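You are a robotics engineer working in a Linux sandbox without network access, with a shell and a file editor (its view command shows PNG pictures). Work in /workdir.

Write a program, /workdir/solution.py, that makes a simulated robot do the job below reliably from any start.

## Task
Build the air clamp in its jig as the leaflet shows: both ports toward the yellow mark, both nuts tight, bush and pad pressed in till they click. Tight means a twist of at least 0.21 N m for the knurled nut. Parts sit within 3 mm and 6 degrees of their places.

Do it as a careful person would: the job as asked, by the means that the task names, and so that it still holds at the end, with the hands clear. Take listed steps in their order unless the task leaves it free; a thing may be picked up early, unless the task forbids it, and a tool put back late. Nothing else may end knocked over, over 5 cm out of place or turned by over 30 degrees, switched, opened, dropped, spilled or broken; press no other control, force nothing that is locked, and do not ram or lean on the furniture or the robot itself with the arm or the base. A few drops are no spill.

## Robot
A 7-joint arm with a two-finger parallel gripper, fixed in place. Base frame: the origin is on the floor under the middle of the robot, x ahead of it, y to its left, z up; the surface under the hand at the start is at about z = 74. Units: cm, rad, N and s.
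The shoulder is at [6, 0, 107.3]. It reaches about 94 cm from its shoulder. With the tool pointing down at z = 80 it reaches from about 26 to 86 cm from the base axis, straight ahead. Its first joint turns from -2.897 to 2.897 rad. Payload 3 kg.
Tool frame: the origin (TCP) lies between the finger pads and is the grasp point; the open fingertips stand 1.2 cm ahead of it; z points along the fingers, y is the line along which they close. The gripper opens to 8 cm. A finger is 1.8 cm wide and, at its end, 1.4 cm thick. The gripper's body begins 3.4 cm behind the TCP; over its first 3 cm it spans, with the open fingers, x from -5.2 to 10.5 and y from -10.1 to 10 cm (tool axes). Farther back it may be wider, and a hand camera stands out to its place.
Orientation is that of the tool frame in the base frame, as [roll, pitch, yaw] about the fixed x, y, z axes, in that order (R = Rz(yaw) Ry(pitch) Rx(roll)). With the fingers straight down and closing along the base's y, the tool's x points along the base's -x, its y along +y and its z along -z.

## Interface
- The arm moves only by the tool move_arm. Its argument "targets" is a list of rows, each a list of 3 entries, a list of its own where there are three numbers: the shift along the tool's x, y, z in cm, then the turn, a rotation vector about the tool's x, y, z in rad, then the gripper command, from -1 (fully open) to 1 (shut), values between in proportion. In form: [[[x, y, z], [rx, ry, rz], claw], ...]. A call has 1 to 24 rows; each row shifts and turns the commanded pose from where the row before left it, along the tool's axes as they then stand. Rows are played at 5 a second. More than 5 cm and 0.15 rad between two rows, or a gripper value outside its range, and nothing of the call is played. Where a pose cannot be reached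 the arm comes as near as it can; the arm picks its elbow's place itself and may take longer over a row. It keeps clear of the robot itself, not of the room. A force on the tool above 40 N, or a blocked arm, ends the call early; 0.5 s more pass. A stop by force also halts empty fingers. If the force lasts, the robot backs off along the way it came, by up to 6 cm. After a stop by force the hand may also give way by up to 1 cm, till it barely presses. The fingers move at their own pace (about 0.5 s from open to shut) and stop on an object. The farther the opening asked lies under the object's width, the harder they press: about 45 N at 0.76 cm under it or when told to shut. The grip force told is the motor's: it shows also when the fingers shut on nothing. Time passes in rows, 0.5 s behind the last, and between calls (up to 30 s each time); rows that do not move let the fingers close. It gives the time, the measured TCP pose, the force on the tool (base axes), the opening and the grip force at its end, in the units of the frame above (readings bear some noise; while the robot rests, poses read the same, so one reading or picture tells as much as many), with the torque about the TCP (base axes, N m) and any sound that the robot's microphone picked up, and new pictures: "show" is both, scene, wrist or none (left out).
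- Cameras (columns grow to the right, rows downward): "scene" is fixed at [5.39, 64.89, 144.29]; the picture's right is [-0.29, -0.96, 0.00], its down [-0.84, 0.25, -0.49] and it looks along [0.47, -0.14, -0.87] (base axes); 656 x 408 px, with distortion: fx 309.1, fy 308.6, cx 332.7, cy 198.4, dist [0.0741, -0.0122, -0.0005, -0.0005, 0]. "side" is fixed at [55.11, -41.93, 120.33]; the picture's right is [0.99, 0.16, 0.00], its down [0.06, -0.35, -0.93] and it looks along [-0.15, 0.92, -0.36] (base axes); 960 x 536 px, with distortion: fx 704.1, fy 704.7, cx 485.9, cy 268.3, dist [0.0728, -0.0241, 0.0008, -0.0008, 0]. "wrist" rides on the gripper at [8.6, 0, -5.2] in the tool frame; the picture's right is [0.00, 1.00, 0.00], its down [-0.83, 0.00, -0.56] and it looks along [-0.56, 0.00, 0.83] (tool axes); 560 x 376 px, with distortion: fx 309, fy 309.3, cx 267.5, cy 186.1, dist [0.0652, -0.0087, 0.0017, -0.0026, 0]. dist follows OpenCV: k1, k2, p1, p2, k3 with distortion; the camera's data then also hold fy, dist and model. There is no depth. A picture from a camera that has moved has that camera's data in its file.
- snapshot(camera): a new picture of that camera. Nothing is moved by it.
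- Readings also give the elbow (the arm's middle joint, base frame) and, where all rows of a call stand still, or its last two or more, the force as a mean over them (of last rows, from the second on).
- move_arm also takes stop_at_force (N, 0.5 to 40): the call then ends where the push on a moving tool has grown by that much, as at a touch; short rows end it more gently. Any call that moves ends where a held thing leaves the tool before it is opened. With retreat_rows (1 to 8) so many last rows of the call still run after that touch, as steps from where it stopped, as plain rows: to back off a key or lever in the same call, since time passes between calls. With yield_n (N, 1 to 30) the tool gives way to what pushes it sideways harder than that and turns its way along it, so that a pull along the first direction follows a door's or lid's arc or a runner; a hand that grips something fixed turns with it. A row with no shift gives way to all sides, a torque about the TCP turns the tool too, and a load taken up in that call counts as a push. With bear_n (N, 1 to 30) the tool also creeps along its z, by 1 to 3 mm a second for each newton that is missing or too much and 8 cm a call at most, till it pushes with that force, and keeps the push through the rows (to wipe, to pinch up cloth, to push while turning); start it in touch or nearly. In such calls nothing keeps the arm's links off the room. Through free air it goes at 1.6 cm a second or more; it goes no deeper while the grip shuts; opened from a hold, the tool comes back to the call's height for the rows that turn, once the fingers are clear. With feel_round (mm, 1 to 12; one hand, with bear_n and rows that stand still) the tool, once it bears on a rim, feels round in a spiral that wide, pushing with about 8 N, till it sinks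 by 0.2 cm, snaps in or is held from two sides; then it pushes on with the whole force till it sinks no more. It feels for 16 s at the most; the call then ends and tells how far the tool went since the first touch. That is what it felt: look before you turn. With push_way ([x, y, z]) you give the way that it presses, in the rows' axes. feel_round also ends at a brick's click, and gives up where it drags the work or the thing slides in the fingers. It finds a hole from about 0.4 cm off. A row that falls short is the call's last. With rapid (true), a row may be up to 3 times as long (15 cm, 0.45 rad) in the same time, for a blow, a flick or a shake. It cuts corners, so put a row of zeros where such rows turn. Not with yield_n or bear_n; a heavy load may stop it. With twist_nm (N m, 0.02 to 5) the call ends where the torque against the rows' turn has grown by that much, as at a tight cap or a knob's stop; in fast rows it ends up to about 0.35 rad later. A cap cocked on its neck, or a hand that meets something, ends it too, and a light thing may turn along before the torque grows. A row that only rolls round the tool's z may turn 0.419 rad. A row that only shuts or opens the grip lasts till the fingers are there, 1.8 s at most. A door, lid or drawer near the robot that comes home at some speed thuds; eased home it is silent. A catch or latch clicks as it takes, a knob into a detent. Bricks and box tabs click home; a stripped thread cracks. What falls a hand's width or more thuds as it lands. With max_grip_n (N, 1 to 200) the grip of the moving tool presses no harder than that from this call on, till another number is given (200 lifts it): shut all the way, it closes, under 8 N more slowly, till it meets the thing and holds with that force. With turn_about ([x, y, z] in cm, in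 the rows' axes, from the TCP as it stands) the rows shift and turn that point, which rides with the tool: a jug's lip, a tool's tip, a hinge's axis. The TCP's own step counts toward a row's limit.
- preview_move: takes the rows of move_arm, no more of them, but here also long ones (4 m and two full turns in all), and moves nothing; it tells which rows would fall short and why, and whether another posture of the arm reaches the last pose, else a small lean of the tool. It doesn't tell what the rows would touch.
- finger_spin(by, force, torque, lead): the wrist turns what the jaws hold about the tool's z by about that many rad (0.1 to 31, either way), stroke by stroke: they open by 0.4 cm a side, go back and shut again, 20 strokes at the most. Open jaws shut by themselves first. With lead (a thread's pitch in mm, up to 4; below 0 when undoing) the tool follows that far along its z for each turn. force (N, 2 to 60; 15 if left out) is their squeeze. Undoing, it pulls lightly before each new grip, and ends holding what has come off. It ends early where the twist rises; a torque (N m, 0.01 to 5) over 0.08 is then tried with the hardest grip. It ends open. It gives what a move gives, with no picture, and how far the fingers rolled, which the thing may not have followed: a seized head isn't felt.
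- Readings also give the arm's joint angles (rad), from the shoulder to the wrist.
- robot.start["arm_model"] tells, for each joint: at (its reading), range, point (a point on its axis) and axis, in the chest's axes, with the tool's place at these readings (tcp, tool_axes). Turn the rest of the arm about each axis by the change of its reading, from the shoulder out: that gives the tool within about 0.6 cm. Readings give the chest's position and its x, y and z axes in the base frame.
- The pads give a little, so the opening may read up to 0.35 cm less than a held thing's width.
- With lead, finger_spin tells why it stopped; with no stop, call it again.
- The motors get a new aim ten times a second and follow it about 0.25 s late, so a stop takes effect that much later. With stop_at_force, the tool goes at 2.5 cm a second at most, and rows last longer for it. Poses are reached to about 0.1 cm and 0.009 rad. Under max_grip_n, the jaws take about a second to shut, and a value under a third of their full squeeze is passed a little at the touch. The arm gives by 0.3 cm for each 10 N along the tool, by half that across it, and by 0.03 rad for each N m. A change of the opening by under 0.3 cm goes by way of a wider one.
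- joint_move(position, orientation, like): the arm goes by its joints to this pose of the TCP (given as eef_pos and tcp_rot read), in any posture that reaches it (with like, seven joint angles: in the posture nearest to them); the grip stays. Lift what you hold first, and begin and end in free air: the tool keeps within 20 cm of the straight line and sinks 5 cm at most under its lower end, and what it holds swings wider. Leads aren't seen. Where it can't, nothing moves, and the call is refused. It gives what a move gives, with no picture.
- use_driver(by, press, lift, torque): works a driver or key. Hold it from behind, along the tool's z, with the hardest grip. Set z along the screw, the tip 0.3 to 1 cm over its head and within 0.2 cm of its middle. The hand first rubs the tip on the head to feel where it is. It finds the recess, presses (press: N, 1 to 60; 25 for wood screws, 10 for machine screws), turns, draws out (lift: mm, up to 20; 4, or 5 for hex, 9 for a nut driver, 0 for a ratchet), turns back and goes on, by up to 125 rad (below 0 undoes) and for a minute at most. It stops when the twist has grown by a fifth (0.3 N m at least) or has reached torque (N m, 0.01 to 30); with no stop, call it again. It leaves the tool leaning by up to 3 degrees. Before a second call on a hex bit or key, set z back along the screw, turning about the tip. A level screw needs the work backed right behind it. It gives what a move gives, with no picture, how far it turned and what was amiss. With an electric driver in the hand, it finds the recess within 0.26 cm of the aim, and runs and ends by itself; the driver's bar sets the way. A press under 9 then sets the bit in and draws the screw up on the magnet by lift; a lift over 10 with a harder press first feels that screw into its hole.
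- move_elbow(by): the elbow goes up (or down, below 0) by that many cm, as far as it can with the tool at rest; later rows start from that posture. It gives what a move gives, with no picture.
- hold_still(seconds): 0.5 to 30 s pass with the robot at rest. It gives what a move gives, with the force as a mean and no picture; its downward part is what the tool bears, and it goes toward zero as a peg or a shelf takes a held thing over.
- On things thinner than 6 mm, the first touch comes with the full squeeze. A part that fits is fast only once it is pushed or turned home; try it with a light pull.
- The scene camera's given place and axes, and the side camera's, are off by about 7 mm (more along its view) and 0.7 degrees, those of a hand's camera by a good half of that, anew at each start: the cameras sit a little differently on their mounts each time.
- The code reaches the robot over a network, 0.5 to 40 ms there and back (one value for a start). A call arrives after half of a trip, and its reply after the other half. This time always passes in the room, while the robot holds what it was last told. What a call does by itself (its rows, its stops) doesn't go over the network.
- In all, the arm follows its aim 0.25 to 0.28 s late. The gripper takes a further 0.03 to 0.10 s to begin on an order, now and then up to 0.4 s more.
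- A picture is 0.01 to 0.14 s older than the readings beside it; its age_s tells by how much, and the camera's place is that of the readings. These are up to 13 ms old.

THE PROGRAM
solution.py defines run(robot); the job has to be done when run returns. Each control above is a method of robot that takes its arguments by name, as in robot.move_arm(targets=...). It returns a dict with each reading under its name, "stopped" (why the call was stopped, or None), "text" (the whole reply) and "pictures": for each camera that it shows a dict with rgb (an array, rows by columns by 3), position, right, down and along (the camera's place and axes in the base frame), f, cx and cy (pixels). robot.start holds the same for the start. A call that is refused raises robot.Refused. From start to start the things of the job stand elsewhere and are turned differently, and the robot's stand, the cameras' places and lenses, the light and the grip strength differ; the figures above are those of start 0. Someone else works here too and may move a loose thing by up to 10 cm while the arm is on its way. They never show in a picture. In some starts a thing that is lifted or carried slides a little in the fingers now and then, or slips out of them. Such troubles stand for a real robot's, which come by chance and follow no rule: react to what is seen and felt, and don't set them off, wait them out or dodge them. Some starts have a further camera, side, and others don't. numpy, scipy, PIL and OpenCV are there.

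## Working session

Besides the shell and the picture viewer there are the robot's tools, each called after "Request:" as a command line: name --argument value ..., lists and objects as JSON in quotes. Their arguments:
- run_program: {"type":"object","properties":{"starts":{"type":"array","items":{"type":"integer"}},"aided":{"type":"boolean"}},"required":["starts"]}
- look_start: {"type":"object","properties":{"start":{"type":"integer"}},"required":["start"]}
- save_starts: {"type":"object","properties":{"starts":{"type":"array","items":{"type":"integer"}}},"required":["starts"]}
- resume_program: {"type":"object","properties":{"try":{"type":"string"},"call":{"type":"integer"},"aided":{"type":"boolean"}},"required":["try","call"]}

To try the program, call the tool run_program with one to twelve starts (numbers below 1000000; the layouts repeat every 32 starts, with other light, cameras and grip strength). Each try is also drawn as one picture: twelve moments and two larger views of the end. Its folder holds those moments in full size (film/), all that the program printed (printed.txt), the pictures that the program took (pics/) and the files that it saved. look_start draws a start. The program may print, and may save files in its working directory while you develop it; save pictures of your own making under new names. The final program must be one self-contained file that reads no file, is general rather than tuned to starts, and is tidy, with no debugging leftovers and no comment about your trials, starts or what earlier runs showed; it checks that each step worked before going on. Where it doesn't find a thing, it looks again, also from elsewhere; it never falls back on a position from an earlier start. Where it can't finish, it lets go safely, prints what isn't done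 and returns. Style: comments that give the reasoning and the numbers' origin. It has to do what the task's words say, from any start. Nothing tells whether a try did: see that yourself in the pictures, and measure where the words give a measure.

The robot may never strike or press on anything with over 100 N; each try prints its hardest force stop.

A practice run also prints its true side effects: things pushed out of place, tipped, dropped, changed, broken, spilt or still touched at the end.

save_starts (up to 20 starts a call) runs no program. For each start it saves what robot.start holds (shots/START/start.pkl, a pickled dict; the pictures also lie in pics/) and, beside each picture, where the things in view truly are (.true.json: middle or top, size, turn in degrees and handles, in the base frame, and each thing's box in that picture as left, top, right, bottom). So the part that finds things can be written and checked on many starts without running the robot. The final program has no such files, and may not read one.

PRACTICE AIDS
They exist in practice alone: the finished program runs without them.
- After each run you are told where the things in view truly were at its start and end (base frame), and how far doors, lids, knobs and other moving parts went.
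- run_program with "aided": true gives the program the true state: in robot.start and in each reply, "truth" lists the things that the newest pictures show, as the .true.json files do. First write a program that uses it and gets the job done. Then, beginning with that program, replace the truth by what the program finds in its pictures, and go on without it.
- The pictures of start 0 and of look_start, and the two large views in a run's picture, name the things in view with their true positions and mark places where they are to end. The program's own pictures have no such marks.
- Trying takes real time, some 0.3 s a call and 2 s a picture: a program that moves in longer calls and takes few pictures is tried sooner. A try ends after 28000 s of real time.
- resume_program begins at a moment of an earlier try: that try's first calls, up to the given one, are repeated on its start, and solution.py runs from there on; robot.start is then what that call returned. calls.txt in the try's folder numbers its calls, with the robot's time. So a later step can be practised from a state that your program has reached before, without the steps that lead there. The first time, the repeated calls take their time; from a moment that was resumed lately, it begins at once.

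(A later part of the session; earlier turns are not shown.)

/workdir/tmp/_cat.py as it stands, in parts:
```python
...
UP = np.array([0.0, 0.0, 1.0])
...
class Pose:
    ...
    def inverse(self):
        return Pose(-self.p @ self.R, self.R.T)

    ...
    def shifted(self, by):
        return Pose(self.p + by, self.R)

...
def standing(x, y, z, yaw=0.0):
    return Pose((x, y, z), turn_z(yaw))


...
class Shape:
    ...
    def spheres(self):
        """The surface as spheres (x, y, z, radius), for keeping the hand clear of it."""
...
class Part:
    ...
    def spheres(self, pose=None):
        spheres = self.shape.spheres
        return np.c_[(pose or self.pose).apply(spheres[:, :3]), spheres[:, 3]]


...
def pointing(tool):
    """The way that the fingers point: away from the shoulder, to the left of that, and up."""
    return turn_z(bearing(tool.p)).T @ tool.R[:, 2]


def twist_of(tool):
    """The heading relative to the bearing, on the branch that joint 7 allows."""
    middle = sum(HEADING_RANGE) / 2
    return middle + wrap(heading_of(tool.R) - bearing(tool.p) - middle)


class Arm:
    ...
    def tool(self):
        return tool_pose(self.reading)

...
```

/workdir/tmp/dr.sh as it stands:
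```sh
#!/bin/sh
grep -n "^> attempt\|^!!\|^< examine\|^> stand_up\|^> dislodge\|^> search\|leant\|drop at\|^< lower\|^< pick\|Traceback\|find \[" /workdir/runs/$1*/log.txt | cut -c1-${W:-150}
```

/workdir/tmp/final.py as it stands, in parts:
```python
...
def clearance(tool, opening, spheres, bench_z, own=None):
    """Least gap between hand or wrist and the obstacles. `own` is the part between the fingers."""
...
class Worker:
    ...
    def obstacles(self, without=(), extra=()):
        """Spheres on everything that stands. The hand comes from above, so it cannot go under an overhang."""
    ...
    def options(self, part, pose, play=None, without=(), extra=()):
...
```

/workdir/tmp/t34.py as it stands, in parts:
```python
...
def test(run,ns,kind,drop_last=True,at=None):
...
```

```bash
cd /workdir; ls runs/034_start83 runs/034_start83/film; sed -n 120,233p src/z_dev.py; cat src/a_geometry.py | sed -n 1,339p
```

```text
runs/034_start83:
calls.txt
film
film.png
log.pkl
log.txt
pics
printed.txt
solution.py

runs/034_start83/film:
00_0s.png
01_42s.png
02_103s.png
03_149s.png
04_219s.png
05_310s.png
06_481s.png
07_668s.png
08_824s.png
09_964s.png
10_1194s.png
11_1363s.png
        j.arm.play(j.arm.line(j.arm.aim.shifted(UP * h + off)), rest=2)
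        j.arm.set_opening(4.0); j.arm.play([], rest=4)
        j.parts.remove(part); j.held = None
        j.arm.play(j.arm.line(j.arm.aim.shifted(UP * 4.0)))
    raise Mishap('dropped on purpose')
def run(robot):
    t0 = _time.process_time()
    try:
        if DROPS:
            Assembly.steps = lambda self: [('drop %s %s %s' % d, partial(_drop, self, *d)) for d in DROPS]
        _run(_Robot(robot))
    except Exception:
        _log(_tb.format_exc()); print(_tb.format_exc()[-400:])
    j = _JOB[0]
    _log('cpu %.0f calls %d views %d' % (_time.process_time() - t0, _N[0], len(_VIEWS)))
    open('log.txt', 'w').write('\n'.join(_LOG) + '\n')
    _pk.dump(dict(views=_VIEWS, states=_STATES, mount=(j.arm.mount.pose.p, j.arm.mount.pose.R), jig=(j.jig.pose.p, j.jig.pose.yaw) if j.jig else None), open('log.pkl', 'wb'))
def _wtest(j):
    arm = j.arm
    for part in j.loose('washer'):
        tool = max(j.options(part, part.pose).values(), key=lambda o: o[0])[1]
        offset = part.pose.inverse() @ tool
        j.travel(tool.shifted(UP * 7.0), 3.3)
        views = [j.look()]; j.locate(part, views, 10)
        for depth, force in ((0.22, 200), (0.22, 12), (0.22, 20), (0.0, 200), (0.0, 12), (0.45, 200), (0.45, 12), (0.22, 200)):
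            goal = (part.pose @ offset).shifted(-depth * UP)
            arm.feel(goal, 6.0, look=True)
            j.locate(part, [views[0], j.look()], 0)
            arm.trim(lambda: (part.pose @ offset).p - depth * UP - arm.tool.p, 0.1)
            arm.claw = 1.0
            arm.play([], rest=7, max_grip_n=force)
            h = Part('washer', arm.tool.inverse() @ part.pose); h.held = True; z0 = h.pose.p.copy()
            arm.play(arm.line(arm.aim.shifted(UP * 2.0), 1.0), look=True)
            v = j.look()
            for _ in range(3): fit([h], [v], (), (0.3, 0.3, 0.3, 0.1, 0.1, 0.02), search=12)
            print('depth %.2f force %3d op %.2f grip %.0f tilt about x %.1f y %.1f shift %s sup %.2f' % (depth, force, arm.opening, arm.reading['grasp_force'], np.degrees(h.pose.R[1, 2]), np.degrees(h.pose.R[0, 2]), h.pose.p - z0, support(h, [v])[0]))
            arm.feel(arm.aim.shifted(-UP * 1.9), 4.0, 1.2)
            arm.set_opening(3.3); arm.play([], rest=4)
        j.rise(15)
def _map(j):
    arm = j.arm
    b = bearing(j.jig.pose.p)
    j.look_from(Pose(j.over(b, 52, 30).p, tool_axes(b, 0.0)))
    first = True
    for lean in (-1.2, -0.9):
      for r in (42, 50, 58, 66):
        out = []
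        for twist in (-1.5, -1.0, -0.5, 0.0, 0.5, 1.0, 1.57, 2.2, 2.7, 3.14):
            goal = Pose(j.over(b, r, 7.0).p, tool_axes(b + twist, lean))
            over = Pose(j.over(b, r, 20.0).p, goal.R)
            sw = arm.swing(over)
            path = [sw[k] for k in np.linspace(0, len(sw) - 1, min(len(sw), 20)).astype(int)] + arm.line(goal, 5.0, over)
            rows, a = [], arm.aim
            for p in path:
                s = a.inverse() @ p; a = p
                rows.append([s.p.tolist(), Rotation.from_matrix(s.R).as_rotvec().tolist(), -1.0])
            t = _time.time(); res = j.robot.preview_move(targets=rows)
            if first: print(res.keys(), res['text'], _time.time() - t); first = False
            _log('MAP', lean, r, twist, reachable(goal), 'stretch %.0f' % stretch(goal), 'clr %.1f' % clearance(goal, 5, np.zeros((0, 4)), j.bench_z), len(rows), res['text'][:400].replace('\n', ' '))
def _rdrop(j):
    """lets the first ring go beside the spigot"""
    if not getattr(j, '_rd', 0):
        j._rd = 1
        rng = np.random.default_rng(int(j.jig.pose.p[0] * 1e4))
        rear = j.built['rear block']; seat = j.on(rear, 2.6)
        put = j.make_room(j.loose('ring')[0], seat(), 0.25); tool = j.fetch('ring', put)
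        j.line_up(seat, tool, rear.pose.p[2] + 3.2 + rng.uniform(0.3, 1.5), [rear], (0, 0))
        back = -polar(heading_of(j.arm.aim.R) + rng.uniform(0, 6.28))
        j.arm.play(j.arm.line(j.arm.aim.shifted(back * rng.uniform(0.4, 0.7))), rest=2)
        part = j.held
        j.arm.set_opening(3.6); j.arm.play([], rest=4)
        j.parts.remove(part); j.held = None
        j.arm.play(j.arm.line(j.arm.aim.shifted(UP * 4.0)))
        raise Mishap('dropped on purpose')
    j.first_ring()
def _slip(f, k):
    j = _JOB[0]; part = j.held
    if part is None or not j.holding():
        _SL['part'] = None
        return f(**k)
    if _SL['rng'] is None: _SL['rng'] = np.random.default_rng(int(j.jig.pose.p[0] * 1e4) + SEED)
    if part is not _SL['part']:
        _SL['part'] = part; key = (_STATES[-1][0], part.kind); rng = _SL['rng']
        _SL['row'] = int(rng.uniform(5, 50)) if key not in _SL['done'] and rng.random() < SLIPS.get(part.kind, SLIPS.get('*', 0)) else None
        _SL['done'].add(key)
    rows = k['targets']
    if _SL['row'] is None: return f(**k)
    if _SL['row'] >= len(rows):
        _SL['row'] -= len(rows)
        return f(**k)
    n = _SL['row']; _SL['row'] = None
    claw = float(1 - (GRIPS[part.kind].width + 0.5) / 4)
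    rows = rows[:n] + [[a, b, claw] for a, b, c in (rows[n:] + [[[0, 0, 0], [0, 0, 0], 0]] * 2)[:2]]
    rows = (rows + [[[0, 0, 0], [0, 0, 0], claw]] * 2)
    f(targets=rows[:24]); r = f(targets=[[[0, 0, 0], [0, 0, 0], claw]] * 3); r = f(targets=[[[0, 0, 0], [0, 0, 0], 1.0]] * 4)
    _log('   drop at', part.kind, _pp(part.world(tool_pose(r))), 'op %.2f' % r['opening'])
    return dict(r, stopped='the held thing left the tool (test)')
def _rplace(j, spots):
    """lets a ring go at an awkward spot of the jig"""
    k = getattr(j, '_rp', 0)
    if k >= len(spots): return
    j._rp = k + 1
    pose = j.jig.pose @ standing(*spots[k])
    for z in np.arange(0, 4, 0.4):
        put = j.options(j.loose('ring')[0], pose.shifted(UP * z), 0.3, j.movable())
        if put: break
    pose = pose.shifted(UP * z)
    put = j.make_room(j.loose('ring')[0], pose, 0.3); tool = j.fetch('ring', put)
    j.travel(j.tool_for(pose.shifted(UP * 3), tool)); j.arm.feel(j.tool_for(pose, tool), 4.0)
    part = j.held; _log('   drop at', _pp(part.world(j.arm.tool)))
    j.arm.set_opening(3.6); j.arm.play([], rest=4)
    j.parts.remove(part); j.held = None
    j.arm.play(j.arm.line(j.arm.aim.shifted(UP * 4.0)))
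    raise Mishap('dropped on purpose')
"""Builds the air clamp in its jig, in the leaflet's order.

Everything is located with the wrist camera, by fitting the parts' outlines to its pictures. The
camera's mounting error is first calibrated on the jig. Each part is looked at before it is
gripped, measured again in the fingers, lowered by feel and checked once it is let go.
Units: cm, rad, N. Part sizes were measured in calibrated close-ups of the parts.
"""
import re
from contextlib import suppress
from functools import cached_property, partial
from itertools import islice, product

import cv2
import numpy as np
from scipy.spatial.transform import Rotation

UP = np.array([0.0, 0.0, 1.0])
BENCH_Z = 74.0                               # given; refined by the calibration
SHOULDER = np.array([6.0, 0.0, 107.3])       # given
TIP, PAD_HALF, PALM = 1.2, 0.9, 3.4          # given: fingertips ahead, half a finger, body behind


class Trouble(Exception):
    """The job cannot go on."""


class Mishap(Trouble):
    """A step went wrong in a way that a fresh look and another try may mend."""


# ------------------------------------------------------------------------------------ geometry

def rotation(vector):
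    return Rotation.from_rotvec(vector).as_matrix()


def turn_z(angle):
    c, s = np.cos(angle), np.sin(angle)
    return np.array([[c, -s, 0.0], [s, c, 0.0], [0.0, 0.0, 1.0]])


def wrap(angle):
    return (angle + np.pi) % (2 * np.pi) - np.pi


def polar(angle, radius=1.0):
    return np.array([radius * np.cos(angle), radius * np.sin(angle), 0.0])


def unit(vectors):
    return vectors / np.linalg.norm(vectors, axis=-1, keepdims=True)


def bearing(point):
    """Direction of a point as seen from the shoulder."""
    return np.arctan2(point[1] - SHOULDER[1], point[0] - SHOULDER[0])


def apart(a, b):
    """Horizontal distance."""
    return float(np.hypot(a[0] - b[0], a[1] - b[1]))


class Pose:
    """A rigid transform: place p and axes R (as columns)."""

    def __init__(self, p=(0.0, 0.0, 0.0), R=np.eye(3)):
        self.p, self.R = np.array(p, float), np.array(R, float)

    def __matmul__(self, other):
        return Pose(self.apply(other.p), self.R @ other.R)

    def inverse(self):
        return Pose(-self.p @ self.R, self.R.T)

    def apply(self, points):
        return np.asarray(points, float) @ self.R.T + self.p

    def local(self, points):
        return (np.asarray(points, float) - self.p) @ self.R

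    def shifted(self, by):
        return Pose(self.p + by, self.R)

    def nudged(self, twist):
        """Shifted by twist[:3] and turned about its own origin by twist[3:], in the outer axes."""
        return Pose(self.p + twist[:3], rotation(twist[3:]) @ self.R)

    def resembles(self, other):
        """Within 1.5 cm and 0.25 rad: too like it to fare any better."""
        turn = Rotation.from_matrix(self.R @ other.R.T).magnitude()
        return np.linalg.norm(self.p - other.p) < 1.5 and turn < 0.25

    @property
    def yaw(self):
        return np.arctan2(self.R[1, 0], self.R[0, 0])

    @property
    def tilt(self):
        return np.arccos(np.clip(self.R[2, 2], -1.0, 1.0))


def standing(x, y, z, yaw=0.0):
    return Pose((x, y, z), turn_z(yaw))


def tool_axes(heading, lean=0.0):
    """Fingers down with the camera looking toward `heading`; `lean` tips them that way too."""
    return turn_z(heading) @ rotation([0.0, -lean, 0.0]) @ np.diag([-1.0, 1.0, -1.0])


def heading_of(R):
    return np.arctan2(-R[0, 1], R[1, 1])


# -------------------------------------------------------------------------------------- shapes

class Shape:
    """A rigid thing made of upright tubes and boxes, with the edges that a picture shows of it.

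    tubes: (x, y, bore radius, radius, z0, z1, chamfer); boxes: (x0, x1, y0, y1, z0, z1).
    dark_boxes show their outline only; of blank_boxes no edge is used. marks are further lines.
    """

    def __init__(self, tubes=(), boxes=(), dark_boxes=(), blank_boxes=(), bores=(), marks=(),
                 spacing=0.25):
        self.tubes = np.array(tubes, float).reshape(-1, 7)
        self.boxes = np.array([*boxes, *dark_boxes, *blank_boxes], float).reshape(-1, 6)
        self.spacing = spacing
        curves = [self._line(a, b) for a, b in marks]
        curves += [self._circle(*bore) for bore in bores]
        self._rims = [(*self._circle(x, y, z, r), facing, end, chamfer)
                      for x, y, bore, radius, z0, z1, chamfer in self.tubes
                      for z, end in ((z0, -1), (z1, 1)) for r, facing in ((radius, 1), (bore, -1)) if r]
        for box in boxes:
            curves += [self._line(a, b) for a, b, _, _ in self._box_edges(box)]
        self._fixed = curves
        self._dark = [(self._line(a, b), a, n, m)
                      for box in dark_boxes for a, b, n, m in self._box_edges(box)]
        corners = [(x + s * r, y + s * r, z) for x, y, _, r, z0, z1, _ in self.tubes
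                   for s, z in ((-1, z0), (1, z1))]
        corners += [tuple(box[k::2]) for box in self.boxes for k in (0, 1)]
        corners += [end for mark in marks for end in mark]
        self.low, self.high = np.min(corners, axis=0), np.max(corners, axis=0)
        self.middle = (self.low + self.high) / 2
        self.reach = np.linalg.norm(self.high - self.low) / 2

    def _line(self, a, b):
        a, b = np.array(a, float), np.array(b, float)
        length = np.linalg.norm(b - a)
        count = max(2, int(length / (1.6 * self.spacing)))
        share = (np.arange(count)[:, None] + 1.0) / (count + 1)
        return a + share * (b - a), np.tile((b - a) / length, (count, 1))

    def _circle(self, x, y, z, radius):
        count = int(np.clip(2 * np.pi * radius / self.spacing, 14, 44))
        a = np.linspace(0, 2 * np.pi, count, endpoint=False)
        return (np.c_[x + radius * np.cos(a), y + radius * np.sin(a), np.full(count, z)],
                np.c_[-np.sin(a), np.cos(a), np.zeros(count)])

    @staticmethod
    def _box_edges(box):
        """Each edge of some length, with the normals of the two faces that meet in it."""
        span, axes = np.reshape(box, (3, 2)).astype(float), np.eye(3)
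        for k in range(3):
            if span[k, 1] - span[k, 0] < 0.95:
                continue
            i, j = (k + 1) % 3, (k + 2) % 3
            for u in (0, 1):
                for v in (0, 1):
                    base = axes[i] * span[i, u] + axes[j] * span[j, v]
                    yield (base + axes[k] * span[k, 0], base + axes[k] * span[k, 1],
                           axes[i] * (2 * u - 1), axes[j] * (2 * v - 1))

    def edges(self, eye):
        """Points and tangents of the edges that `eye` sees, all in the shape's own axes."""
        curves = list(self._fixed)
        curves += [line for line, a, n, m in self._dark if ((eye - a) @ n) * ((eye - a) @ m) < 0]
        for corner, tangents, facing, end, chamfer in self._rims:
            # A chamfered rim has two edges. It shows at the one that is its outline, else between them.
            wall = facing * np.cross(tangents, UP)
            to_wall, to_end = ((eye - corner) * wall).sum(1), (eye - corner)[:, 2] * end
            to_chamfer = to_wall + to_end
            share = np.where(to_chamfer * to_end < 0, 1.0, np.where(to_chamfer * to_wall < 0, 0.0, 0.5))[:, None]
            shown = (to_wall > 0) | (to_end > 0)
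            curves.append(((corner - chamfer * (share * wall + (1 - share) * end * UP))[shown], tangents[shown]))
        for x, y, _, radius, z0, z1, chamfer in self.tubes:
            distance = np.hypot(eye[0] - x, eye[1] - y)
            if z1 - z0 > 0.85 and distance > 1.5 * radius:
                toward, off = np.arctan2(eye[1] - y, eye[0] - x), np.arccos(radius / distance)
                for side in (-1, 1):
                    foot = np.array([x, y, 0.0]) + polar(toward + side * off, radius)
                    curves.append(self._line(foot + UP * (z0 + chamfer), foot + UP * (z1 - chamfer)))
        points, tangents = (np.vstack(c) for c in zip(*curves))
        shown = ~self.hides(points, eye, own=True)
        return points[shown], tangents[shown]

    @cached_property
    def spheres(self):
        """The surface as spheres (x, y, z, radius), for keeping the hand clear of it."""
        def spaced(a, b, step=0.6):
            return np.linspace(a, b, int((b - a) / step) + 2)

        found = []
        for x, y, _, radius, z0, z1, _ in self.tubes:
            if radius < 0.7:
                found += [(x, y, z, radius) for z in spaced(z0, z1 - radius / 2, 0.4)]
            else:
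                found += [(x + radius * np.cos(a), y + radius * np.sin(a), z, 0.0)
                          for a in spaced(0, 2 * np.pi, 0.6 / radius)[1:] for z in spaced(z0, z1, 1.0)]
                found.append((x, y, z1, 0.0))
        for x0, x1, y0, y1, z0, z1 in self.boxes:
            found += [(x, y, z1, 0.0) for x in spaced(x0, x1, 0.9) for y in spaced(y0, y1, 0.9)]
        return np.array(found)

    def laid(self, place, R):
        """The pose, turned by R, with its middle over `place` and its lowest point at that height."""
        return Pose([*(place - R @ self.middle)[:2], place[2] + self.depth(R)], R)

    def depth(self, R):
        """How far it reaches below its origin when it is turned by R."""
        corners = [rim[0] for rim in self._rims] + [list(product(*box.reshape(3, 2))) for box in self.boxes]
        return -(np.vstack(corners) @ R[2]).min()

    def hides(self, points, eye, own=False):
        """Which points have this shape between them and the eye.

        For its own edges the shape is taken a little thinner, for other things a little thicker,
        so that no edge is looked for right beside the outline of something in front.
        """
        ray = eye - points
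        ray = np.where(np.abs(ray) < 1e-9, 1e-9, ray)
        hidden = np.zeros(len(points), bool)
        for x, y, bore, radius, z0, z1, chamfer in self.tubes:
            grow = -(0.02 + chamfer) if own else 0.12
            ends = (np.array([[z0 - min(grow, 0)], [z1 + grow]]) - points[:, 2]) / ray[:, 2]
            t0, t1 = np.clip(ends.min(0), 0, 1), np.clip(ends.max(0), 0, 1)
            start, flat = points[:, :2] - (x, y), ray[:, :2]
            nearest = np.clip(-(start * flat).sum(1) / (flat * flat).sum(1), t0, t1)
            r = [np.hypot(*(start + t[:, None] * flat).T) for t in (nearest, t0, t1)]
            hit = (t1 > t0) & (r[0] < radius + grow)
            hidden |= hit & (np.maximum(r[1], r[2]) > bore - grow) if bore else hit
        for box in self.boxes:
            grow = -0.02 if own else 0.12
            a, b = (box[0::2] - grow - points) / ray, (box[1::2] + grow - points) / ray
            hidden |= np.maximum(np.minimum(a, b).max(1), 0) < np.minimum(np.maximum(a, b).min(1), 1)
        return hidden


def outline(x0, x1, y0, y1, z):
    corners = [(x0, y0, z), (x1, y0, z), (x1, y1, z), (x0, y1, z)]
    return [(corners[k], corners[k - 1]) for k in range(4)]


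def mirrored(x0, x1, *rest):
    return [(x0, x1, *rest), (-x1, -x0, *rest)]


# A part's origin is the middle of its underside. The ports, and the jig's yellow mark, lie at -y.
TIE = 4.4                                    # tie rods either side of the axis
PLATE = 1.0                                  # thickness of the jig's plate
SHAPES = {
    "jig": Shape(
        dark_boxes=mirrored(5.6, 6.6, -1.8, 1.8, PLATE, 1.7) + mirrored(2.8, 5.2, 2.6, 3.6, PLATE, 1.7)
        + mirrored(2.8, 5.2, -3.6, -2.6, PLATE, 1.7),
        blank_boxes=[(-9.15, 9.15, -5.75, 4.75, 0, PLATE)],
        marks=outline(-3.0, 3.0, -5.73, -4.2, PLATE) + outline(-9.14, 9.14, -5.74, 4.74, PLATE)),
    "rear block": Shape(
        boxes=[(-5.48, 5.48, -2.48, 2.48, 0, 1.97)], blank_boxes=[(-0.7, 0.7, -4.2, -2.5, 0.4, 1.8)],
        tubes=[(0, 0, 0, 1.95, 1.97, 2.55, 0.12), (0, 0, 0, 0.52, 2.55, 3.2, 0.1),
               (TIE, 0, 0, 0.38, 1.97, 13.2, 0.12), (-TIE, 0, 0, 0.38, 1.97, 13.2, 0.12)]),
    "front block": Shape(
        boxes=[(-5.48, 5.48, -2.48, 2.48, 0, 2.58)], blank_boxes=[(-0.7, 0.7, -4.2, -2.5, 0.8, 2.3)],
        bores=[(0, 0, 2.58, 1.01), (TIE, 0, 2.58, 0.56), (-TIE, 0, 2.58, 0.56)]),
    "ring": Shape(tubes=[(0, 0, 0.62, 1.5, 0, 0.8, 0.08)], spacing=0.2),
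    "barrel": Shape(tubes=[(0, 0, 2.06, 2.33, 0, 8.0, 0.05)]),
    "piston": Shape(tubes=[(0, 0, 0, 1.95, 0, 1.55, 0.08), (0, 0, 0, 0.58, 1.55, 12.6, 0.16)]),
    "spacer": Shape(tubes=[(0, 0, 0.61, 1.2, 0, 2.0, 0.04)], spacing=0.2),
    "bush": Shape(tubes=[(0, 0, 0, 0.9, 0, 1.4, 0.1), (0, 0, 0.61, 1.32, 1.4, 2.3, 0.08)],
                  bores=[(0, 0, 0, 0.61)], spacing=0.2),
    "washer": Shape(tubes=[(0, 0, 0.44, 1.15, 0, 0.4, 0.04)], spacing=0.15),
    "nut": Shape(tubes=[(0, 0, 0, 0.72, 0, 0.9, 0.1), (0, 0, 0.41, 1.48, 0.9, 1.8, 0.08)],
                 bores=[(0, 0, 0, 0.41)], spacing=0.2),
    "pad": Shape(tubes=[(0, 0, 0, 1.3, 0, 2.0, 0.14)], bores=[(0, 0, 0, 0.62)], spacing=0.2),
    "holder": Shape(
        dark_boxes=[(-4.18, 4.18, -1.78, 1.78, 0, 0.78)], blank_boxes=mirrored(1.75, 2.65, -0.45, 0.45, 0.78, 2.3),
        bores=[(2.2, 0, 2.33, 0.38), (-2.2, 0, 2.33, 0.38)]),
}
# The tilts at which a round part can come to rest: one for each side of its profile's convex hull.
FLAT, OVER = np.pi / 2, np.pi
RESTS = {"ring": (0, FLAT), "barrel": (0, FLAT), "piston": (0, 1.69), "spacer": (0, FLAT), "washer": (0, FLAT),
         "bush": (0, 1.28, FLAT, OVER), "nut": (0, 0.7, FLAT, OVER), "pad": (0, FLAT, OVER)}
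ASKEW = 0.15                                 # from this tilt on a part counts as fallen
# The level faces that a dropped part may land on: half length, half width, height.
FACES = {"jig": (9.15, 5.25, PLATE), "rear block": (5.5, 2.5, 1.97), "front block": (5.5, 2.5, 2.58),
         "barrel": (2.9, 2.9, 8.0), "holder": (4.2, 1.8, 0.78)}


def finger_boxes(opening):
    """Both fingers in the tool's axes: the given tip, and the thicker shank behind it."""
    w = opening / 2
    boxes = [(-PAD_HALF, PAD_HALF, w, w + 1.45, -0.7, TIP), (-1.05, 1.05, w + 0.1, w + 2.0, -1.6, -0.7),
             (-1.05, 1.05, w + 0.1, w + 2.65, -PALM, -1.6)]
    return boxes + [(x0, x1, -y1, -y0, z0, z1) for x0, x1, y0, y1, z0, z1 in boxes]


class Part:
    """A thing of the job. Its pose is in the base frame, or in the tool's while it is held."""

    def __init__(self, kind, pose, peg=None):
        self.kind, self.shape, self.pose = kind, SHAPES[kind], pose
        self.held = False
        self.fitted = False                  # built into the clamp
        self.lodged = False                  # lying where no grip gets at it
        self.peg = peg                       # for a washer on the holder: its place along it

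    def world(self, tool):
        return tool @ self.pose if self.held else self.pose

    @property
    def top(self):
        return self.pose.p[2] + self.shape.high[2]

    @property
    def floor(self):
        return self.pose.p[2] - self.shape.depth(self.pose.R)

    @property
    def middle(self):
        return self.pose.apply(self.shape.middle)

    @property
    def azimuth(self):
        """The way that its axis points when it lies."""
        return np.arctan2(self.pose.R[1, 2], self.pose.R[0, 2])

    def spheres(self, pose=None):
        spheres = self.shape.spheres
        return np.c_[(pose or self.pose).apply(spheres[:, :3]), spheres[:, 3]]
```

```bash
cd /workdir/tmp; cat t49.py | head -30; cat > t50.py <<'E'
from t34 import *
j,part,views=test('034_start83',(167,168,169),'nut')
part.lodged=True
o=j.options(part,part.pose)
key,(m,tool)=max(o.items(),key=lambda e:e[1][0])
J=standing(*j.jig.pose.p[:2],0,j.jig.pose.yaw).inverse()
t=J@tool
print(key,m,t.p,'\n',t.R, 'twist',twist_of(tool),pointing(tool))
for dz in (14,12,11,10,9,7,5,0):
    tt=tool.shifted(UP*dz)
    print(dz,(J@tt).p,clearance(tt,0.0,j.obstacles([part]),j.bench_z,part.spheres()))
for p in j.parts: print(p.kind,(J@p.pose).p,p.fitted)
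E
python3 t50.py; grep -n "56[0-3]" ../runs/034_start83/calls.txt | cut -c1-300 | head
```

```text
from t34 import *
def sh(j,part):
    t=time.time(); part.lodged=True
    for w in ((),j.movable()):
        o=j.options(part,part.pose,None,w)
        if not o: print('   none'); continue
        (_,*b),(_,a)=max(o.items(),key=lambda o:o[1][0]); J=j.jig.pose
        print('   part',J.local(part.middle),'tips',J.local(a.apply((0,0,TIP))),'stroke',np.array(b)@J.R,'lean %.2f'%np.arccos(-a.R[2,2]),'fingers',a.R[:,2]@J.R,'%.1f'%(time.time()-t)); break
for a in (('031_start75',(29,30,31),'ring'),('031_start77',(92,93,94),'washer'),('032_start75',(27,28,29),'ring'),('032_start34',(27,28,29),'ring'),('028_start52',(44,45,46),'washer'),('024_start58',(22,23,24),'washer'),('033_start44',(44,45,46),'ring'),('033_start49',(40,41,42),'ring')):
    j,part,views=test(*a); sh(j,part)
034_start83 (167, 168, 169) places [[53.1, 38.4, 74.0], [52.3, 39.4, 75.0]] -> middle [52.99 38.8  75.47] tilt 1.57 floor 73.99 sup 0.55/0.63 options 0 best [] 13.0s
(3, np.float64(-2.4248711305964283), np.float64(-1.3999999999999992), np.float64(0.0)) 0.31931401072171733 [-0.52 -5.62 78.08] 
 [[ 0.05  1.    0.07]
 [ 0.54 -0.09  0.84]
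 [ 0.84  0.   -0.54]] twist 3.1495488372371367 [ 0.84  0.01 -0.54]
14 [-0.52 -5.62 92.08] 3.738315565143412
12 [-0.52 -5.62 90.08] 3.331158276734297
11 [-0.52 -5.62 89.08] 3.0773409077157696
10 [-0.52 -5.62 88.08] 0.7483441372105946
9 [-0.52 -5.62 87.08] 0.2080418313424548
7 [-0.52 -5.62 85.08] 0.4781929842765247
5 [-0.52 -5.62 83.08] 0.7483441372105946
0 [-0.52 -5.62 78.08] 0.6158840643303041
jig [ 0.    0.   73.99] True
ring [ 0.04 -0.04 77.61] True
holder [-3.21 12.98 73.99] False
rear block [ 0.07 -0.06 75.01] True
bush [ 0.08 -0.06 85.58] True
piston [ 0.08 -0.08 78.45] True
nut [-4.31 -0.06 87.49] True
spacer [ 0.09 -0.2  80.04] True
front block [ 0.09  0.02 84.4 ] True
barrel [ 0.05 -0.11 77.04] True
washer [-4.29 -0.07 86.98] True
pad [ 18.94 -13.2   73.84] False
ring [ 0.08 -0.11 82.04] True
washer [ 4.5  -0.06 87.  ] True
nut [ 0.05 -5.83 75.47] False
217:217 560.3 s move_arm
218:218 561.5 s move_arm
219:219 562.6 s move_arm
220:220 563.8 s move_arm
560:560 1298.9 s move_elbow
561:561 1300.3 s move_arm
562:562 1302.2 s move_arm
563:563 1306.7 s move_arm
```

```bash
cd /workdir; for s in 78 81 80 82; do echo "=== $s"; W=170 tmp/dr.sh 034_start$s | grep -v "find \[\] \|^[0-9]*:< pick" | head -70; done
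```

```text
=== 78
20:> attempt room round the jig @16
21:> attempt rear block @16
48:< lower held (-0.01 0.02 74.99 | yaw -0.2 tilt -0.1 -0.0) True
59:> attempt first ring @33
82:< lower held (-21.91 -2.18 74.08 | yaw 29.8 tilt -0.1 -0.1) True
115:< lower held (0.03 0.02 77.59 | yaw 80.9 tilt -0.0 -0.0) True
121:> attempt barrel @60
143:!! line_up stopped on the way: stopped in row 8: the held thing left the tool; the commanded pose is now the measured one
168:< examine None v40
169:!! confirm the barrel is not in its place
173:> search 
180:      find ['barrel'] -> []
191:< examine None v46
203:< examine None v49
215:< examine None v52
228:      find ['barrel'] -> []
239:< examine None v62
255:< examine None v65
267:< examine None v68
280:      find ['barrel'] -> []
292:< examine None v74
310:< examine None v77
326:< examine None v80
339:      find ['barrel'] -> []
350:< examine None v90
364:< examine None v93
376:< examine None v96
389:      find ['barrel'] -> []
400:< examine None v106
412:< examine None v109
424:< examine None v112
426:!! search not found: barrel
427:!! recover not found: barrel
428:!! attempt not found: barrel
=== 81
18:> attempt room round the jig @14
19:> attempt rear block @14
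32:!! pick the rear block slipped out
36:> search 
41:      find ['rear block'] -> [('rear block', '(-16.22 5.19 74.00 | yaw 107.7 tilt 0.0 0.0)')]
72:< lower held (0.06 0.09 75.02 | yaw 0.3 tilt -0.0 0.1) True
78:> attempt first ring @43
110:< lower held (0.02 0.14 77.59 | yaw -79.3 tilt 0.1 -0.2) True
116:> attempt barrel @58
149:< lower held (-0.02 0.08 77.00 | yaw 0.6 tilt 0.1 -0.1) True
155:> attempt piston @74
172:   drop at piston (-0.06 -0.09 91.78 | yaw 10.3 tilt 0.4 -0.1) op 0.02
174:!! line_up stopped on the way: the held thing left the tool (test)
199:< examine None v45
200:!! confirm the piston is not in its place
204:> search 
211:      find ['piston'] -> []
222:< examine ('piston', '(-17.25 3.64 76.12 | yaw -83.6 tilt -6.3 56.5)', 'tilt 1.69 az 0.90') v51
224:> stand_up piston 
248:< lower held (-22.69 -16.03 76.11 | yaw -59.4 tilt -31.2 47.5) True
262:< examine ('piston', '(-22.66 -16.03 76.12 | yaw -56.2 tilt -31.6 47.3)', 'tilt 1.69 az 1.38') v58
263:> stand_up piston 
287:< lower held (-23.98 -13.84 74.31 | yaw -84.8 tilt 0.1 -1.6) True
301:< examine ('piston', '(-24.01 -13.91 74.00 | yaw -85.4 tilt 0.0 0.0)', 'tilt 0.00 az 0.00') v65
332:< lower held (0.20 -0.09 78.41 | yaw -119.7 tilt -0.2 -0.1) True
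342:> attempt spacer @178
361:!! line_up stopped on the way: stopped in row 8: the held thing left the tool; the commanded pose is now the measured one
365:> search 
371:      find ['spacer'] -> []
382:< examine ('spacer', '(-1.99 -5.93 76.20 | yaw 90.6 tilt -0.6 57.3)', 'tilt 1.57 az 0.80') v81
384:> stand_up spacer 
398:!! pick the fingers missed the spacer
399:!! stand_up the fingers missed the spacer
400:!! recover the fingers missed the spacer
404:> search 
410:      find ['spacer'] -> []
421:< examine ('spacer', '(14.53 1.25 75.20 | yaw -127.0 tilt -34.5 -45.7)', 'tilt 1.57 az -3.00') v89
423:> stand_up spacer 
447:< lower held (-25.65 -11.58 75.23 | yaw -84.2 tilt -32.0 47.5) True
463:< examine ('spacer', '(-25.70 -11.67 75.20 | yaw 124.5 tilt -32.4 47.2)', 'tilt 1.57 az 1.39') v96
464:> stand_up spacer 
488:< lower held (-24.41 -4.84 74.19 | yaw -89.5 tilt 0.1 -10.9) True
504:< examine ('spacer', '(-24.27 -4.91 74.00 | yaw 45.0 tilt 0.0 0.0)', 'tilt 0.00 az 0.00') v103
535:< lower held (0.16 -0.08 86.04 | yaw 20.0 tilt 0.1 -0.1) False
545:> attempt second ring @289
572:   drop at ring (0.20 -0.10 91.44 | yaw 80.2 tilt -0.0 0.0) op 0.00
577:< lower held (0.20 -0.03 90.85 | yaw 80.2 tilt -0.0 0.0) True
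587:> attempt front block @307
625:< lower held (-0.15 0.06 83.81 | yaw 0.1 tilt 0.1 0.1) False
650:< examine None v128
651:!! confirm the front block is not in its place
655:> search 
661:      find ['front block'] -> []
662:      find ['front block'] -> []
673:< examine None v134
685:< examine None v137
697:< examine None v140
709:      find ['front block'] -> []
710:      find ['front block'] -> []
721:< examine None v150
733:< examine None v153
745:< examine None v156
757:      find ['front block'] -> []
758:      find ['front block'] -> []
770:< examine None v162
782:< examine None v165
794:< examine None v168
806:      find ['front block'] -> []
807:      find ['front block'] -> []
818:< examine None v178
=== 80
18:      find ['spacer'] -> [('spacer', '(-7.67 -13.78 74.00 | yaw 44.6 tilt 0.0 0.0)')]
19:> attempt room round the jig @14
20:> attempt rear block @14
49:< lower held (0.05 -0.01 75.05 | yaw -0.2 tilt 0.1 0.0) True
55:> attempt first ring @29
89:< lower held (0.04 0.05 78.02 | yaw 20.1 tilt 0.0 0.0) True
111:< lower held (0.00 0.04 78.03 | yaw 20.1 tilt 0.0 0.1) True
123:!! line_up the ring touched something above its place
151:< examine ('ring', '(-2.26 0.24 77.41 | yaw 118.1 tilt -13.3 3.2)', 'tilt 0.24 az 2.12') v32
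152:!! confirm the ring is not in its place
156:> search 
164:> stand_up ring 
165:> dislodge ring 
178:> search 
187:      find ['ring'] -> []
198:< examine ('ring', '(-2.43 0.18 77.43 | yaw -174.2 tilt -12.8 0.2)', 'tilt 0.23 az 2.34') v41
200:> stand_up ring 
201:> dislodge ring 
213:> search 
222:      find ['ring'] -> []
233:< examine ('ring', '(-2.50 -0.08 77.45 | yaw 139.1 tilt -12.0 -0.2)', 'tilt 0.21 az 2.37') v47
235:> stand_up ring 
236:> dislodge ring 
248:> search 
257:      find ['ring'] -> []
268:< examine ('ring', '(-2.51 -0.39 77.42 | yaw -108.7 tilt -12.3 -3.9)', 'tilt 0.23 az 2.66') v53
270:> stand_up ring 
271:> dislodge ring 
283:> search 
292:      find ['ring'] -> []
303:< examine ('ring', '(-3.04 -1.17 77.27 | yaw -89.9 tilt -7.6 -8.2)', 'tilt 0.20 az -3.10') v59
305:> stand_up ring 
306:> dislodge ring 
308:!! make_room there is no room for the hand at the ring
309:!! dislodge there is no room for the hand at the ring
310:!! stand_up there is no room for the hand at the ring
311:!! recover there is no room for the hand at the ring
312:!! attempt there is no room for the hand at the ring
=== 82
20:> attempt room round the jig @16
21:> attempt rear block @16
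43:   drop at rear block (-0.05 -0.08 76.48 | yaw -0.2 tilt -0.1 -0.1) op 0.72
45:!! line_up the rear block touched something above its place
57:< lower held (-21.41 10.16 75.08 | yaw 9.4 tilt -0.2 -1.1) True
61:> search 
100:< lower held (0.07 0.01 75.57 | yaw 0.1 tilt 0.1 0.3) True
114:< lower held (-0.04 -0.00 75.08 | yaw 0.1 tilt 0.0 0.0) True
120:> attempt first ring @64
142:   drop at ring (-0.00 0.19 81.27 | yaw -61.0 tilt 0.0 -0.2) op 0.00
144:!! line_up stopped on the way: the held thing left the tool (test)
169:< examine ('ring', '(2.31 -0.09 77.43 | yaw -105.1 tilt 14.3 -0.1)', 'tilt 0.25 az -0.79') v39
170:!! confirm the ring is not in its place
174:> search 
182:> stand_up ring 
183:> dislodge ring 
196:> search 
205:      find ['ring'] -> []
216:< examine ('ring', '(2.34 -0.08 77.41 | yaw -53.7 tilt 15.2 -0.1)', 'tilt 0.27 az -0.79') v48
218:> stand_up ring 
219:> dislodge ring 
231:> search 
240:      find ['ring'] -> []
251:< examine ('ring', '(2.34 -0.07 77.44 | yaw 10.6 tilt 14.9 -0.7)', 'tilt 0.26 az -0.83') v54
253:> stand_up ring 
254:> dislodge ring 
266:> search 
275:      find ['ring'] -> []
286:< examine ('ring', '(2.33 -0.08 77.42 | yaw -17.7 tilt 15.0 -0.6)', 'tilt 0.27 az -0.82') v60
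288:> stand_up ring 
289:> dislodge ring 
301:> search 
310:      find ['ring'] -> []
321:< examine ('ring', '(2.33 -0.07 77.42 | yaw -37.5 tilt 14.9 -0.2)', 'tilt 0.26 az -0.80') v66
323:> stand_up ring 
324:> dislodge ring 
336:> search 
345:      find ['ring'] -> []
356:< examine ('ring', '(2.33 -0.07 77.42 | yaw -38.1 tilt 14.8 -0.7)', 'tilt 0.26 az -0.84') v72
358:> stand_up ring 
359:> dislodge ring 
371:> search 
380:      find ['ring'] -> []
391:< examine ('ring', '(2.34 -0.06 77.42 | yaw -13.8 tilt 14.8 -1.2)', 'tilt 0.26 az -0.87') v78
393:!! recover a fallen part does not stay upright
394:!! attempt a fallen part does not stay upright
```

```bash
cd /workdir; sed -n 55,152p runs/034_start80/log.txt | cut -c1-300
```

```text
> attempt first ring @29
> make_room ring 0.25 
< make_room  
> pick ring 
   #30 t108 move_arm 2  -> 4.44 0.00 91.56  F[-0. -0.  1.]  op 1.39  aim[-0.02  0.02  0.02]
   #31 t113 move_arm 24  -> -13.86 -5.20 91.70  F[-0.  1.  0.]  op 3.92  aim[-0.    0.02 -0.12]
   #32 t116 move_arm 11  -> -19.42 -8.35 91.58  F[-0. -1.  0.]  op 3.92  aim[-0.05  0.05  0.  ]
   elbow [23.88, 4.45, 134.04] -> [23.88, 4.45, 134.04] [-0.152, 0.443, 1.079, 2.288, -2.845, 0.175, -0.768] -> [-0.154, 0.443, 1.079, 2.288, -2.845, 0.175, -0.768]
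   #33 t117 move_elbow 0 {'by': 20.0} -> -19.42 -8.35 91.56  F[0. 0. 0.] h-1.19 Mz-0.01 op 3.92 out of reach, approached as far as the arm can: row 1 aim[-0.05  0.05  0.02]
   #34 t119 move_arm 9 {'show': 'wrist'} -> -19.39 -8.33 82.58  F[ 0. -1. -0.]  op 3.92  aim[-0.08  0.03  0.01]
      fit v19/1 ring (-19.55 -8.01 74.00 | yaw 42.3 tilt 0.0 0.0) d[ 0.03 -0.02  0.  ] sup 0.95/1.00 
   #35 t124 move_arm 20 {'stop_at_force': 6.0, 'show': 'wrist'} -> -19.46 -8.29 75.62  F[ 0. -0. -1.]  op 3.92  aim[ 0.03 -0.   -0.03]
      fit v20/2 ring (-19.55 -8.01 74.00 | yaw 42.6 tilt 0.0 0.0) d[-0. -0.  0.] sup 0.91/0.93 
   #36 t125 move_arm 3  -> -19.46 -8.29 75.62  F[-1. -1.  0.]  op 2.83  aim[ 0.03 -0.   -0.03]
   #37 t127 move_arm 7 {'show': 'wrist'} -> -19.45 -8.23 78.68  F[ 1.  0. -0.]  op 2.83  aim[ 0.01 -0.06 -0.09]
      fit v21/1 ring (-19.52 -7.98 77.08 | yaw 42.6 tilt -1.5 2.3) d[ 0.    0.01 -0.03] sup 0.91/0.72 hand [-1.03  0.03  1.25]
      fit v21/1 ring (-19.54 -7.96 77.06 | yaw 42.6 tilt -0.0 0.0) d[-0. -0. -0.] sup 0.92/0.75 hand [-1.03  0.02  1.28]
< pick held (-19.54 -7.96 77.06 | yaw 42.6 tilt -0.0 0.0) 
> line_up 78.22 
   #38 t129 move_arm 7  -> -19.46 -8.39 92.82  F[ 0. -1.  0.]  op 2.83  aim[0.03 0.09 0.02]
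   #39 t132 move_arm 8  -> -0.02 -0.34 92.77  F[-0.  0.  0.]  op 2.83  aim[0.03 0.06 0.07]
   elbow [30.86, -7.13, 127.24] -> [26.59, 2.2, 132.76] [-0.578, 0.787, 1.168, 2.176, -2.318, 0.332, -1.536] -> [-0.176, 0.478, 0.785, 2.061, -2.686, 0.105, -0.853]
   #40 t133 move_elbow 0 {'by': 20.0} -> -0.09 -0.33 92.79  F[-0.  0.  0.] h-1.57 Mz-0.01 op 2.83 out of reach, approached as far as the arm can: row 1 aim[0.09 0.05 0.05]
   #41 t136 move_arm 10 {'show': 'wrist'} -> 0.05 -0.22 82.83  F[-0. -0.  0.]  op 2.83  aim[-0.05 -0.06  0.01]
      fit v22/1 ring (0.08 0.04 81.20 | yaw 20.1 tilt -0.7 2.8) d[-0.02  0.01 -0.02] sup 0.87/0.72 hand [-1.05  0.03  1.27]
      fit v22/1 ring (0.07 0.07 81.21 | yaw 20.1 tilt 0.1 -0.0) d[0. 0. 0.] sup 0.90/0.75 hand [-1.03  0.02  1.29]
      fit v22/1 rear block (0.06 0.04 75.02 | yaw 0.2 tilt 0.0 0.0) d[ 0.05 -0.    0.  ] sup 0.77/0.49 
   #42 t139 move_arm 12 {'stop_at_force': 6.0, 'show': 'wrist'} -> 0.01 -0.28 80.14  F[-1.  0.  0.]  op 2.83  aim[0.03 0.02 0.  ]
      fit v23/1 ring (0.03 -0.02 78.43 | yaw 20.0 tilt -0.1 3.1) d[-0.09  0.    0.03] sup 0.91/0.72 hand [-1.12  0.02  1.32]
      fit v23/1 ring (0.03 0.02 78.52 | yaw 20.1 tilt 0.0 0.0) d[0.01 0.   0.01] sup 0.85/0.75 hand [-1.02  0.02  1.29]
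      fit v23/2 rear block (0.07 0.04 75.02 | yaw 0.2 tilt 0.0 0.0) d[ 0.01 -0.01  0.  ] sup 0.73/0.48 
< line_up held (0.03 0.02 78.52 | yaw 20.1 tilt 0.0 0.0) 
> lower 77.22 6.00 
   #43 t140 move_arm 10 {'stop_at_force': 6.0} -> 0.03 -0.25 79.64  F[-0. -1.  1.]  op 2.83 stopped in row 4: the force on the tool changed by as much as was asked; the commanded pose now lies on the row's line, as far along as the tool got 
< lower held (0.04 0.05 78.02 | yaw 20.1 tilt 0.0 0.0) True
   #44 t142 move_arm 6 {'stop_at_force': 15.0} -> 0.03 -0.24 80.84  F[ 0. -0. -0.]  op 2.83  aim[ 0.01 -0.01  0.  ]
> line_up 78.22 
   #45 t144 move_arm 6  -> -0.07 -0.12 92.97  F[ 0. -0.  1.]  op 2.83  aim[ 0.11 -0.14 -0.13]
   #46 t145 move_arm 2  -> -0.05 -0.12 92.95  F[0. 0. 0.]  op 2.83  aim[ 0.1  -0.15 -0.11]
   elbow [27.35, 0.07, 132.0] -> [27.0, 1.72, 132.22] [-0.281, 0.529, 0.878, 2.08, -2.557, 0.134, -1.045] -> [-0.227, 0.501, 0.829, 2.07, -2.62, 0.117, -0.951]
   #47 t146 move_elbow 0 {'by': 20.0} -> -0.05 -0.20 92.89  F[ 0. -1.  0.] h-1.57 Mz0.02 op 2.83 out of reach, approached as far as the arm can: row 1 aim[ 0.1  -0.06 -0.05]
   #48 t148 move_arm 10 {'show': 'wrist'} -> -0.21 -0.17 82.80  F[ 0. -0. -0.]  op 2.83  aim[ 0.26 -0.09  0.04]
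      fit v24/1 ring (-0.18 0.11 81.20 | yaw 20.2 tilt -0.7 1.3) d[ 0.    0.01 -0.02] sup 0.91/0.73 hand [-1.02  0.03  1.27]
      fit v24/1 ring (-0.19 0.12 81.18 | yaw 20.1 tilt 0.0 0.1) d[-0. -0. -0.] sup 0.94/0.75 hand [-1.03  0.02  1.29]
      fit v24/1 rear block (0.05 0.03 75.02 | yaw 0.3 tilt 0.0 0.0) d[-0.02  0.01  0.  ] sup 0.79/0.47 
   #49 t151 move_arm 12 {'stop_at_force': 6.0, 'show': 'wrist'} -> 0.10 -0.41 80.13  F[-0.  0.  0.]  op 2.83  aim[-0.06  0.13  0.01]
      fit v25/1 ring (0.14 -0.15 78.49 | yaw 20.1 tilt -0.6 1.7) d[-0.03  0.02 -0.02] sup 0.91/0.73 hand [-1.06  0.04  1.27]
      fit v25/1 ring (0.12 -0.12 78.51 | yaw 20.1 tilt 0.0 0.1) d[-0.    0.   -0.01] sup 0.97/0.75 hand [-1.03  0.02  1.28]
      fit v25/2 rear block (0.04 0.02 75.02 | yaw 0.0 tilt 0.0 0.0) d[-0.01 -0.    0.  ] sup 0.88/0.50 
   #50 t152 move_arm 3  -> 0.10 -0.31 80.11  F[-0.  0. -0.]  op 2.83  aim[-0.12  0.13  0.03]
   #51 t154 move_arm 3  -> 0.10 -0.31 80.11  F[-1.  0. -1.]  op 2.83  aim[-0.17  0.15  0.03]
   #52 t155 move_arm 3  -> 0.08 -0.21 80.11  F[-0.  1.  0.]  op 2.83  aim[-0.21  0.08  0.03]
   #53 t156 move_arm 3  -> -0.02 -0.24 80.11  F[-1.  0. -0.]  op 2.83  aim[-0.15  0.06  0.03]
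< line_up held (0.00 0.05 78.49 | yaw 20.1 tilt 0.0 0.1) 
> lower 77.22 7.00 
   #54 t157 move_arm 10 {'stop_at_force': 7.0} -> -0.02 -0.25 79.65  F[-0. -1.  1.]  op 2.83 stopped in row 5: the force on the tool changed by as much as was asked; the commanded pose now lies on the row's line, as far along as the tool got 
< lower held (0.00 0.04 78.03 | yaw 20.1 tilt 0.0 0.1) True
   #55 t159 move_arm 6 {'stop_at_force': 15.0} -> -0.10 -0.28 80.80  F[-0.  0.  0.]  op 2.83  aim[-0.07  0.1   0.04]
> line_up 78.22 
   #56 t161 move_arm 6  -> -0.19 -0.14 92.60  F[ 1. -0.  1.]  op 2.83  aim[ 0.02 -0.03  0.24]
   #57 t162 move_arm 2  -> 0.12 -0.24 92.62  F[0. 0. 0.]  op 2.83  aim[-0.04  0.02  0.22]
   elbow [27.97, -0.06, 131.58] -> [25.68, 3.84, 133.17] [-0.304, 0.546, 0.897, 2.087, -2.553, 0.148, -1.068] -> [-0.07, 0.447, 0.693, 2.039, -2.815, 0.082, -0.674]
   #58 t163 move_elbow 0 {'by': 20.0} -> 0.11 -0.24 92.63  F[-0.  0. -0.] h-1.57 Mz-0.06 op 2.83 out of reach, approached as far as the arm can: row 1 aim[-0.03  0.02  0.21]
   #59 t166 move_arm 10 {'show': 'wrist'} -> 0.13 -0.26 82.65  F[-1. -0.  1.]  op 2.83  aim[-0.05  0.04  0.19]
      fit v26/1 ring (0.14 0.01 81.03 | yaw 20.0 tilt -0.3 1.7) d[-0.01 -0.   -0.01] sup 0.89/0.72 hand [-1.04  0.02  1.27]
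      fit v26/1 ring (0.14 0.02 81.03 | yaw 20.0 tilt -0.0 0.2) d[-0. -0. -0.] sup 0.90/0.75 hand [-1.03  0.02  1.28]
      fit v26/1 rear block (0.06 0.05 75.02 | yaw 0.3 tilt 0.0 0.0) d[0.04 0.01 0.  ] sup 0.78/0.50 
   #60 t168 move_arm 12 {'stop_at_force': 6.0, 'show': 'wrist'} -> 0.15 -0.19 80.48  F[0. 1. 1.]  op 0.01 stopped in row 9: the held thing left the tool; the commanded pose is now the measured one 
!! line_up the ring touched something above its place
> let_go 0.20 
   #61 t169 move_arm 2  -> 0.15 -0.19 80.48  F[-0.  0. -1.]  op 3.44  aim[0. 0. 0.]
   #62 t173 move_arm 17 {'stop_at_force': 10.0, 'show': 'wrist'} -> 0.10 -0.18 85.46  F[ 0.  0. -1.]  op 3.44  aim[ 0.06 -0.01  0.02]
> confirm ring 
      fit v27/1 ring (-0.01 0.07 77.62 | yaw -0.0 tilt 0.0 0.0) d[-0.04  0.06 -0.  ] sup 0.24/0.85 
   #63 t176 move_arm 10  -> 0.09 -0.19 109.20  F[ 0.  0. -0.]  op 3.44  aim[ 0.06 -0.01 -0.2 ]
   elbow [16.65, 6.61, 137.36] -> [8.39, 2.04, 139.67] [0.714, 0.141, -0.213, 1.918, -2.361, -0.34, -0.915] -> [0.67, -0.154, 0.009, 2.196, 0.003, 1.103, -0.003]
   #64 t180 joint_move 0  -> -1.04 -11.08 108.99  F[ 0. -0. -0.] h1.47 Mz-0.01 op 3.44  aim[ 1.2  10.89  0.01]
   #65 t181 move_arm 2  -> -1.02 -11.05 108.99  F[-0.  1. -1.]  op 3.44  aim[-0.02 -0.04  0.  ]
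   #66 t183 move_arm 8  -> -0.69 1.28 95.65  F[-1. -0.  0.]  op 3.44  aim[-0.08  0.03 -0.01]
   #67 t184 move_arm 4 {'show': 'wrist'} -> -0.69 1.28 95.68  F[-0. -1.  0.]  op 3.44  aim[-0.08  0.03 -0.04]
      fit v28/2 ring (-0.04 0.07 77.62 | yaw -0.0 tilt 0.0 0.0) d[-0.02  0.02  0.  ] sup 0.17/0.91 
   #68 t185 move_arm 2  -> -0.69 1.28 95.67  F[-1.  0.  0.]  op 3.44  aim[-0.02  0.01 -0.  ]
   #69 t189 move_arm 16  -> -1.23 -0.67 95.66  F[1. 1. 0.]  op 3.44  aim[-0.04 -0.05 -0.02]
   #70 t190 move_arm 4 {'show': 'wrist'} -> -1.23 -0.67 95.66  F[-1.  0.  1.]  op 3.44  aim[-0.04 -0.05 -0.02]
      fit v29/3 ring (-0.05 0.06 77.62 | yaw -0.0 tilt 0.0 0.0) d[-0.01 -0.    0.  ] sup 0.23/0.91 
> examine ring 
   #71 t191 move_arm 2  -> -1.23 -0.66 95.66  F[-0.  0. -1.]  op 3.44  aim[-0.01 -0.02 -0.  ]
   #72 t197 move_arm 24  -> -2.58 -1.08 94.28  F[-1.  0.  1.]  op 8.00  aim[ 0.03 -0.07  0.  ]
   #73 t199 move_arm 7  -> -2.85 -1.22 94.00  F[ 0. -0.  0.]  op 8.00  aim[ 0.03 -0.02 -0.  ]
   #74 t200 move_arm 5 {'show': 'wrist'} -> -2.94 -1.21 91.05  F[ 0.  1. -0.]  op 8.00  aim[ 0.13 -0.04 -0.01]
   #75 t201 move_arm 2  -> -2.80 -1.24 93.30  F[-1.  0. -0.]  op 8.00  aim[-0.1   0.02  0.06]
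   #76 t206 move_arm 19  -> -0.64 0.73 93.36  F[ 0. -0. -0.]  op 8.00  aim[-0.12 -0.08 -0.  ]
   #77 t207 move_arm 5 {'show': 'wrist'} -> -0.64 0.69 91.20  F[0. 1. 0.]  op 8.00  aim[-0.12 -0.04  0.16]
   #78 t208 move_arm 2  -> -0.67 0.75 93.24  F[-0. -0. -0.]  op 8.00  aim[-0.01 -0.08  0.01]
   #79 t213 move_arm 20  -> 2.95 6.23 93.37  F[-0.  0.  1.]  op 8.00  aim[-0.01 -0.09 -0.12]
   #80 t215 move_arm 6 {'show': 'wrist'} -> 2.92 6.11 89.62  F[-0. -1.  0.]  op 8.00  aim[ 0.02  0.03 -0.07]
< examine ('ring', '(-2.26 0.24 77.41 | yaw 118.1 tilt -13.3 3.2)', 'tilt 0.24 az 2.12') v32
!! confirm the ring is not in its place
```

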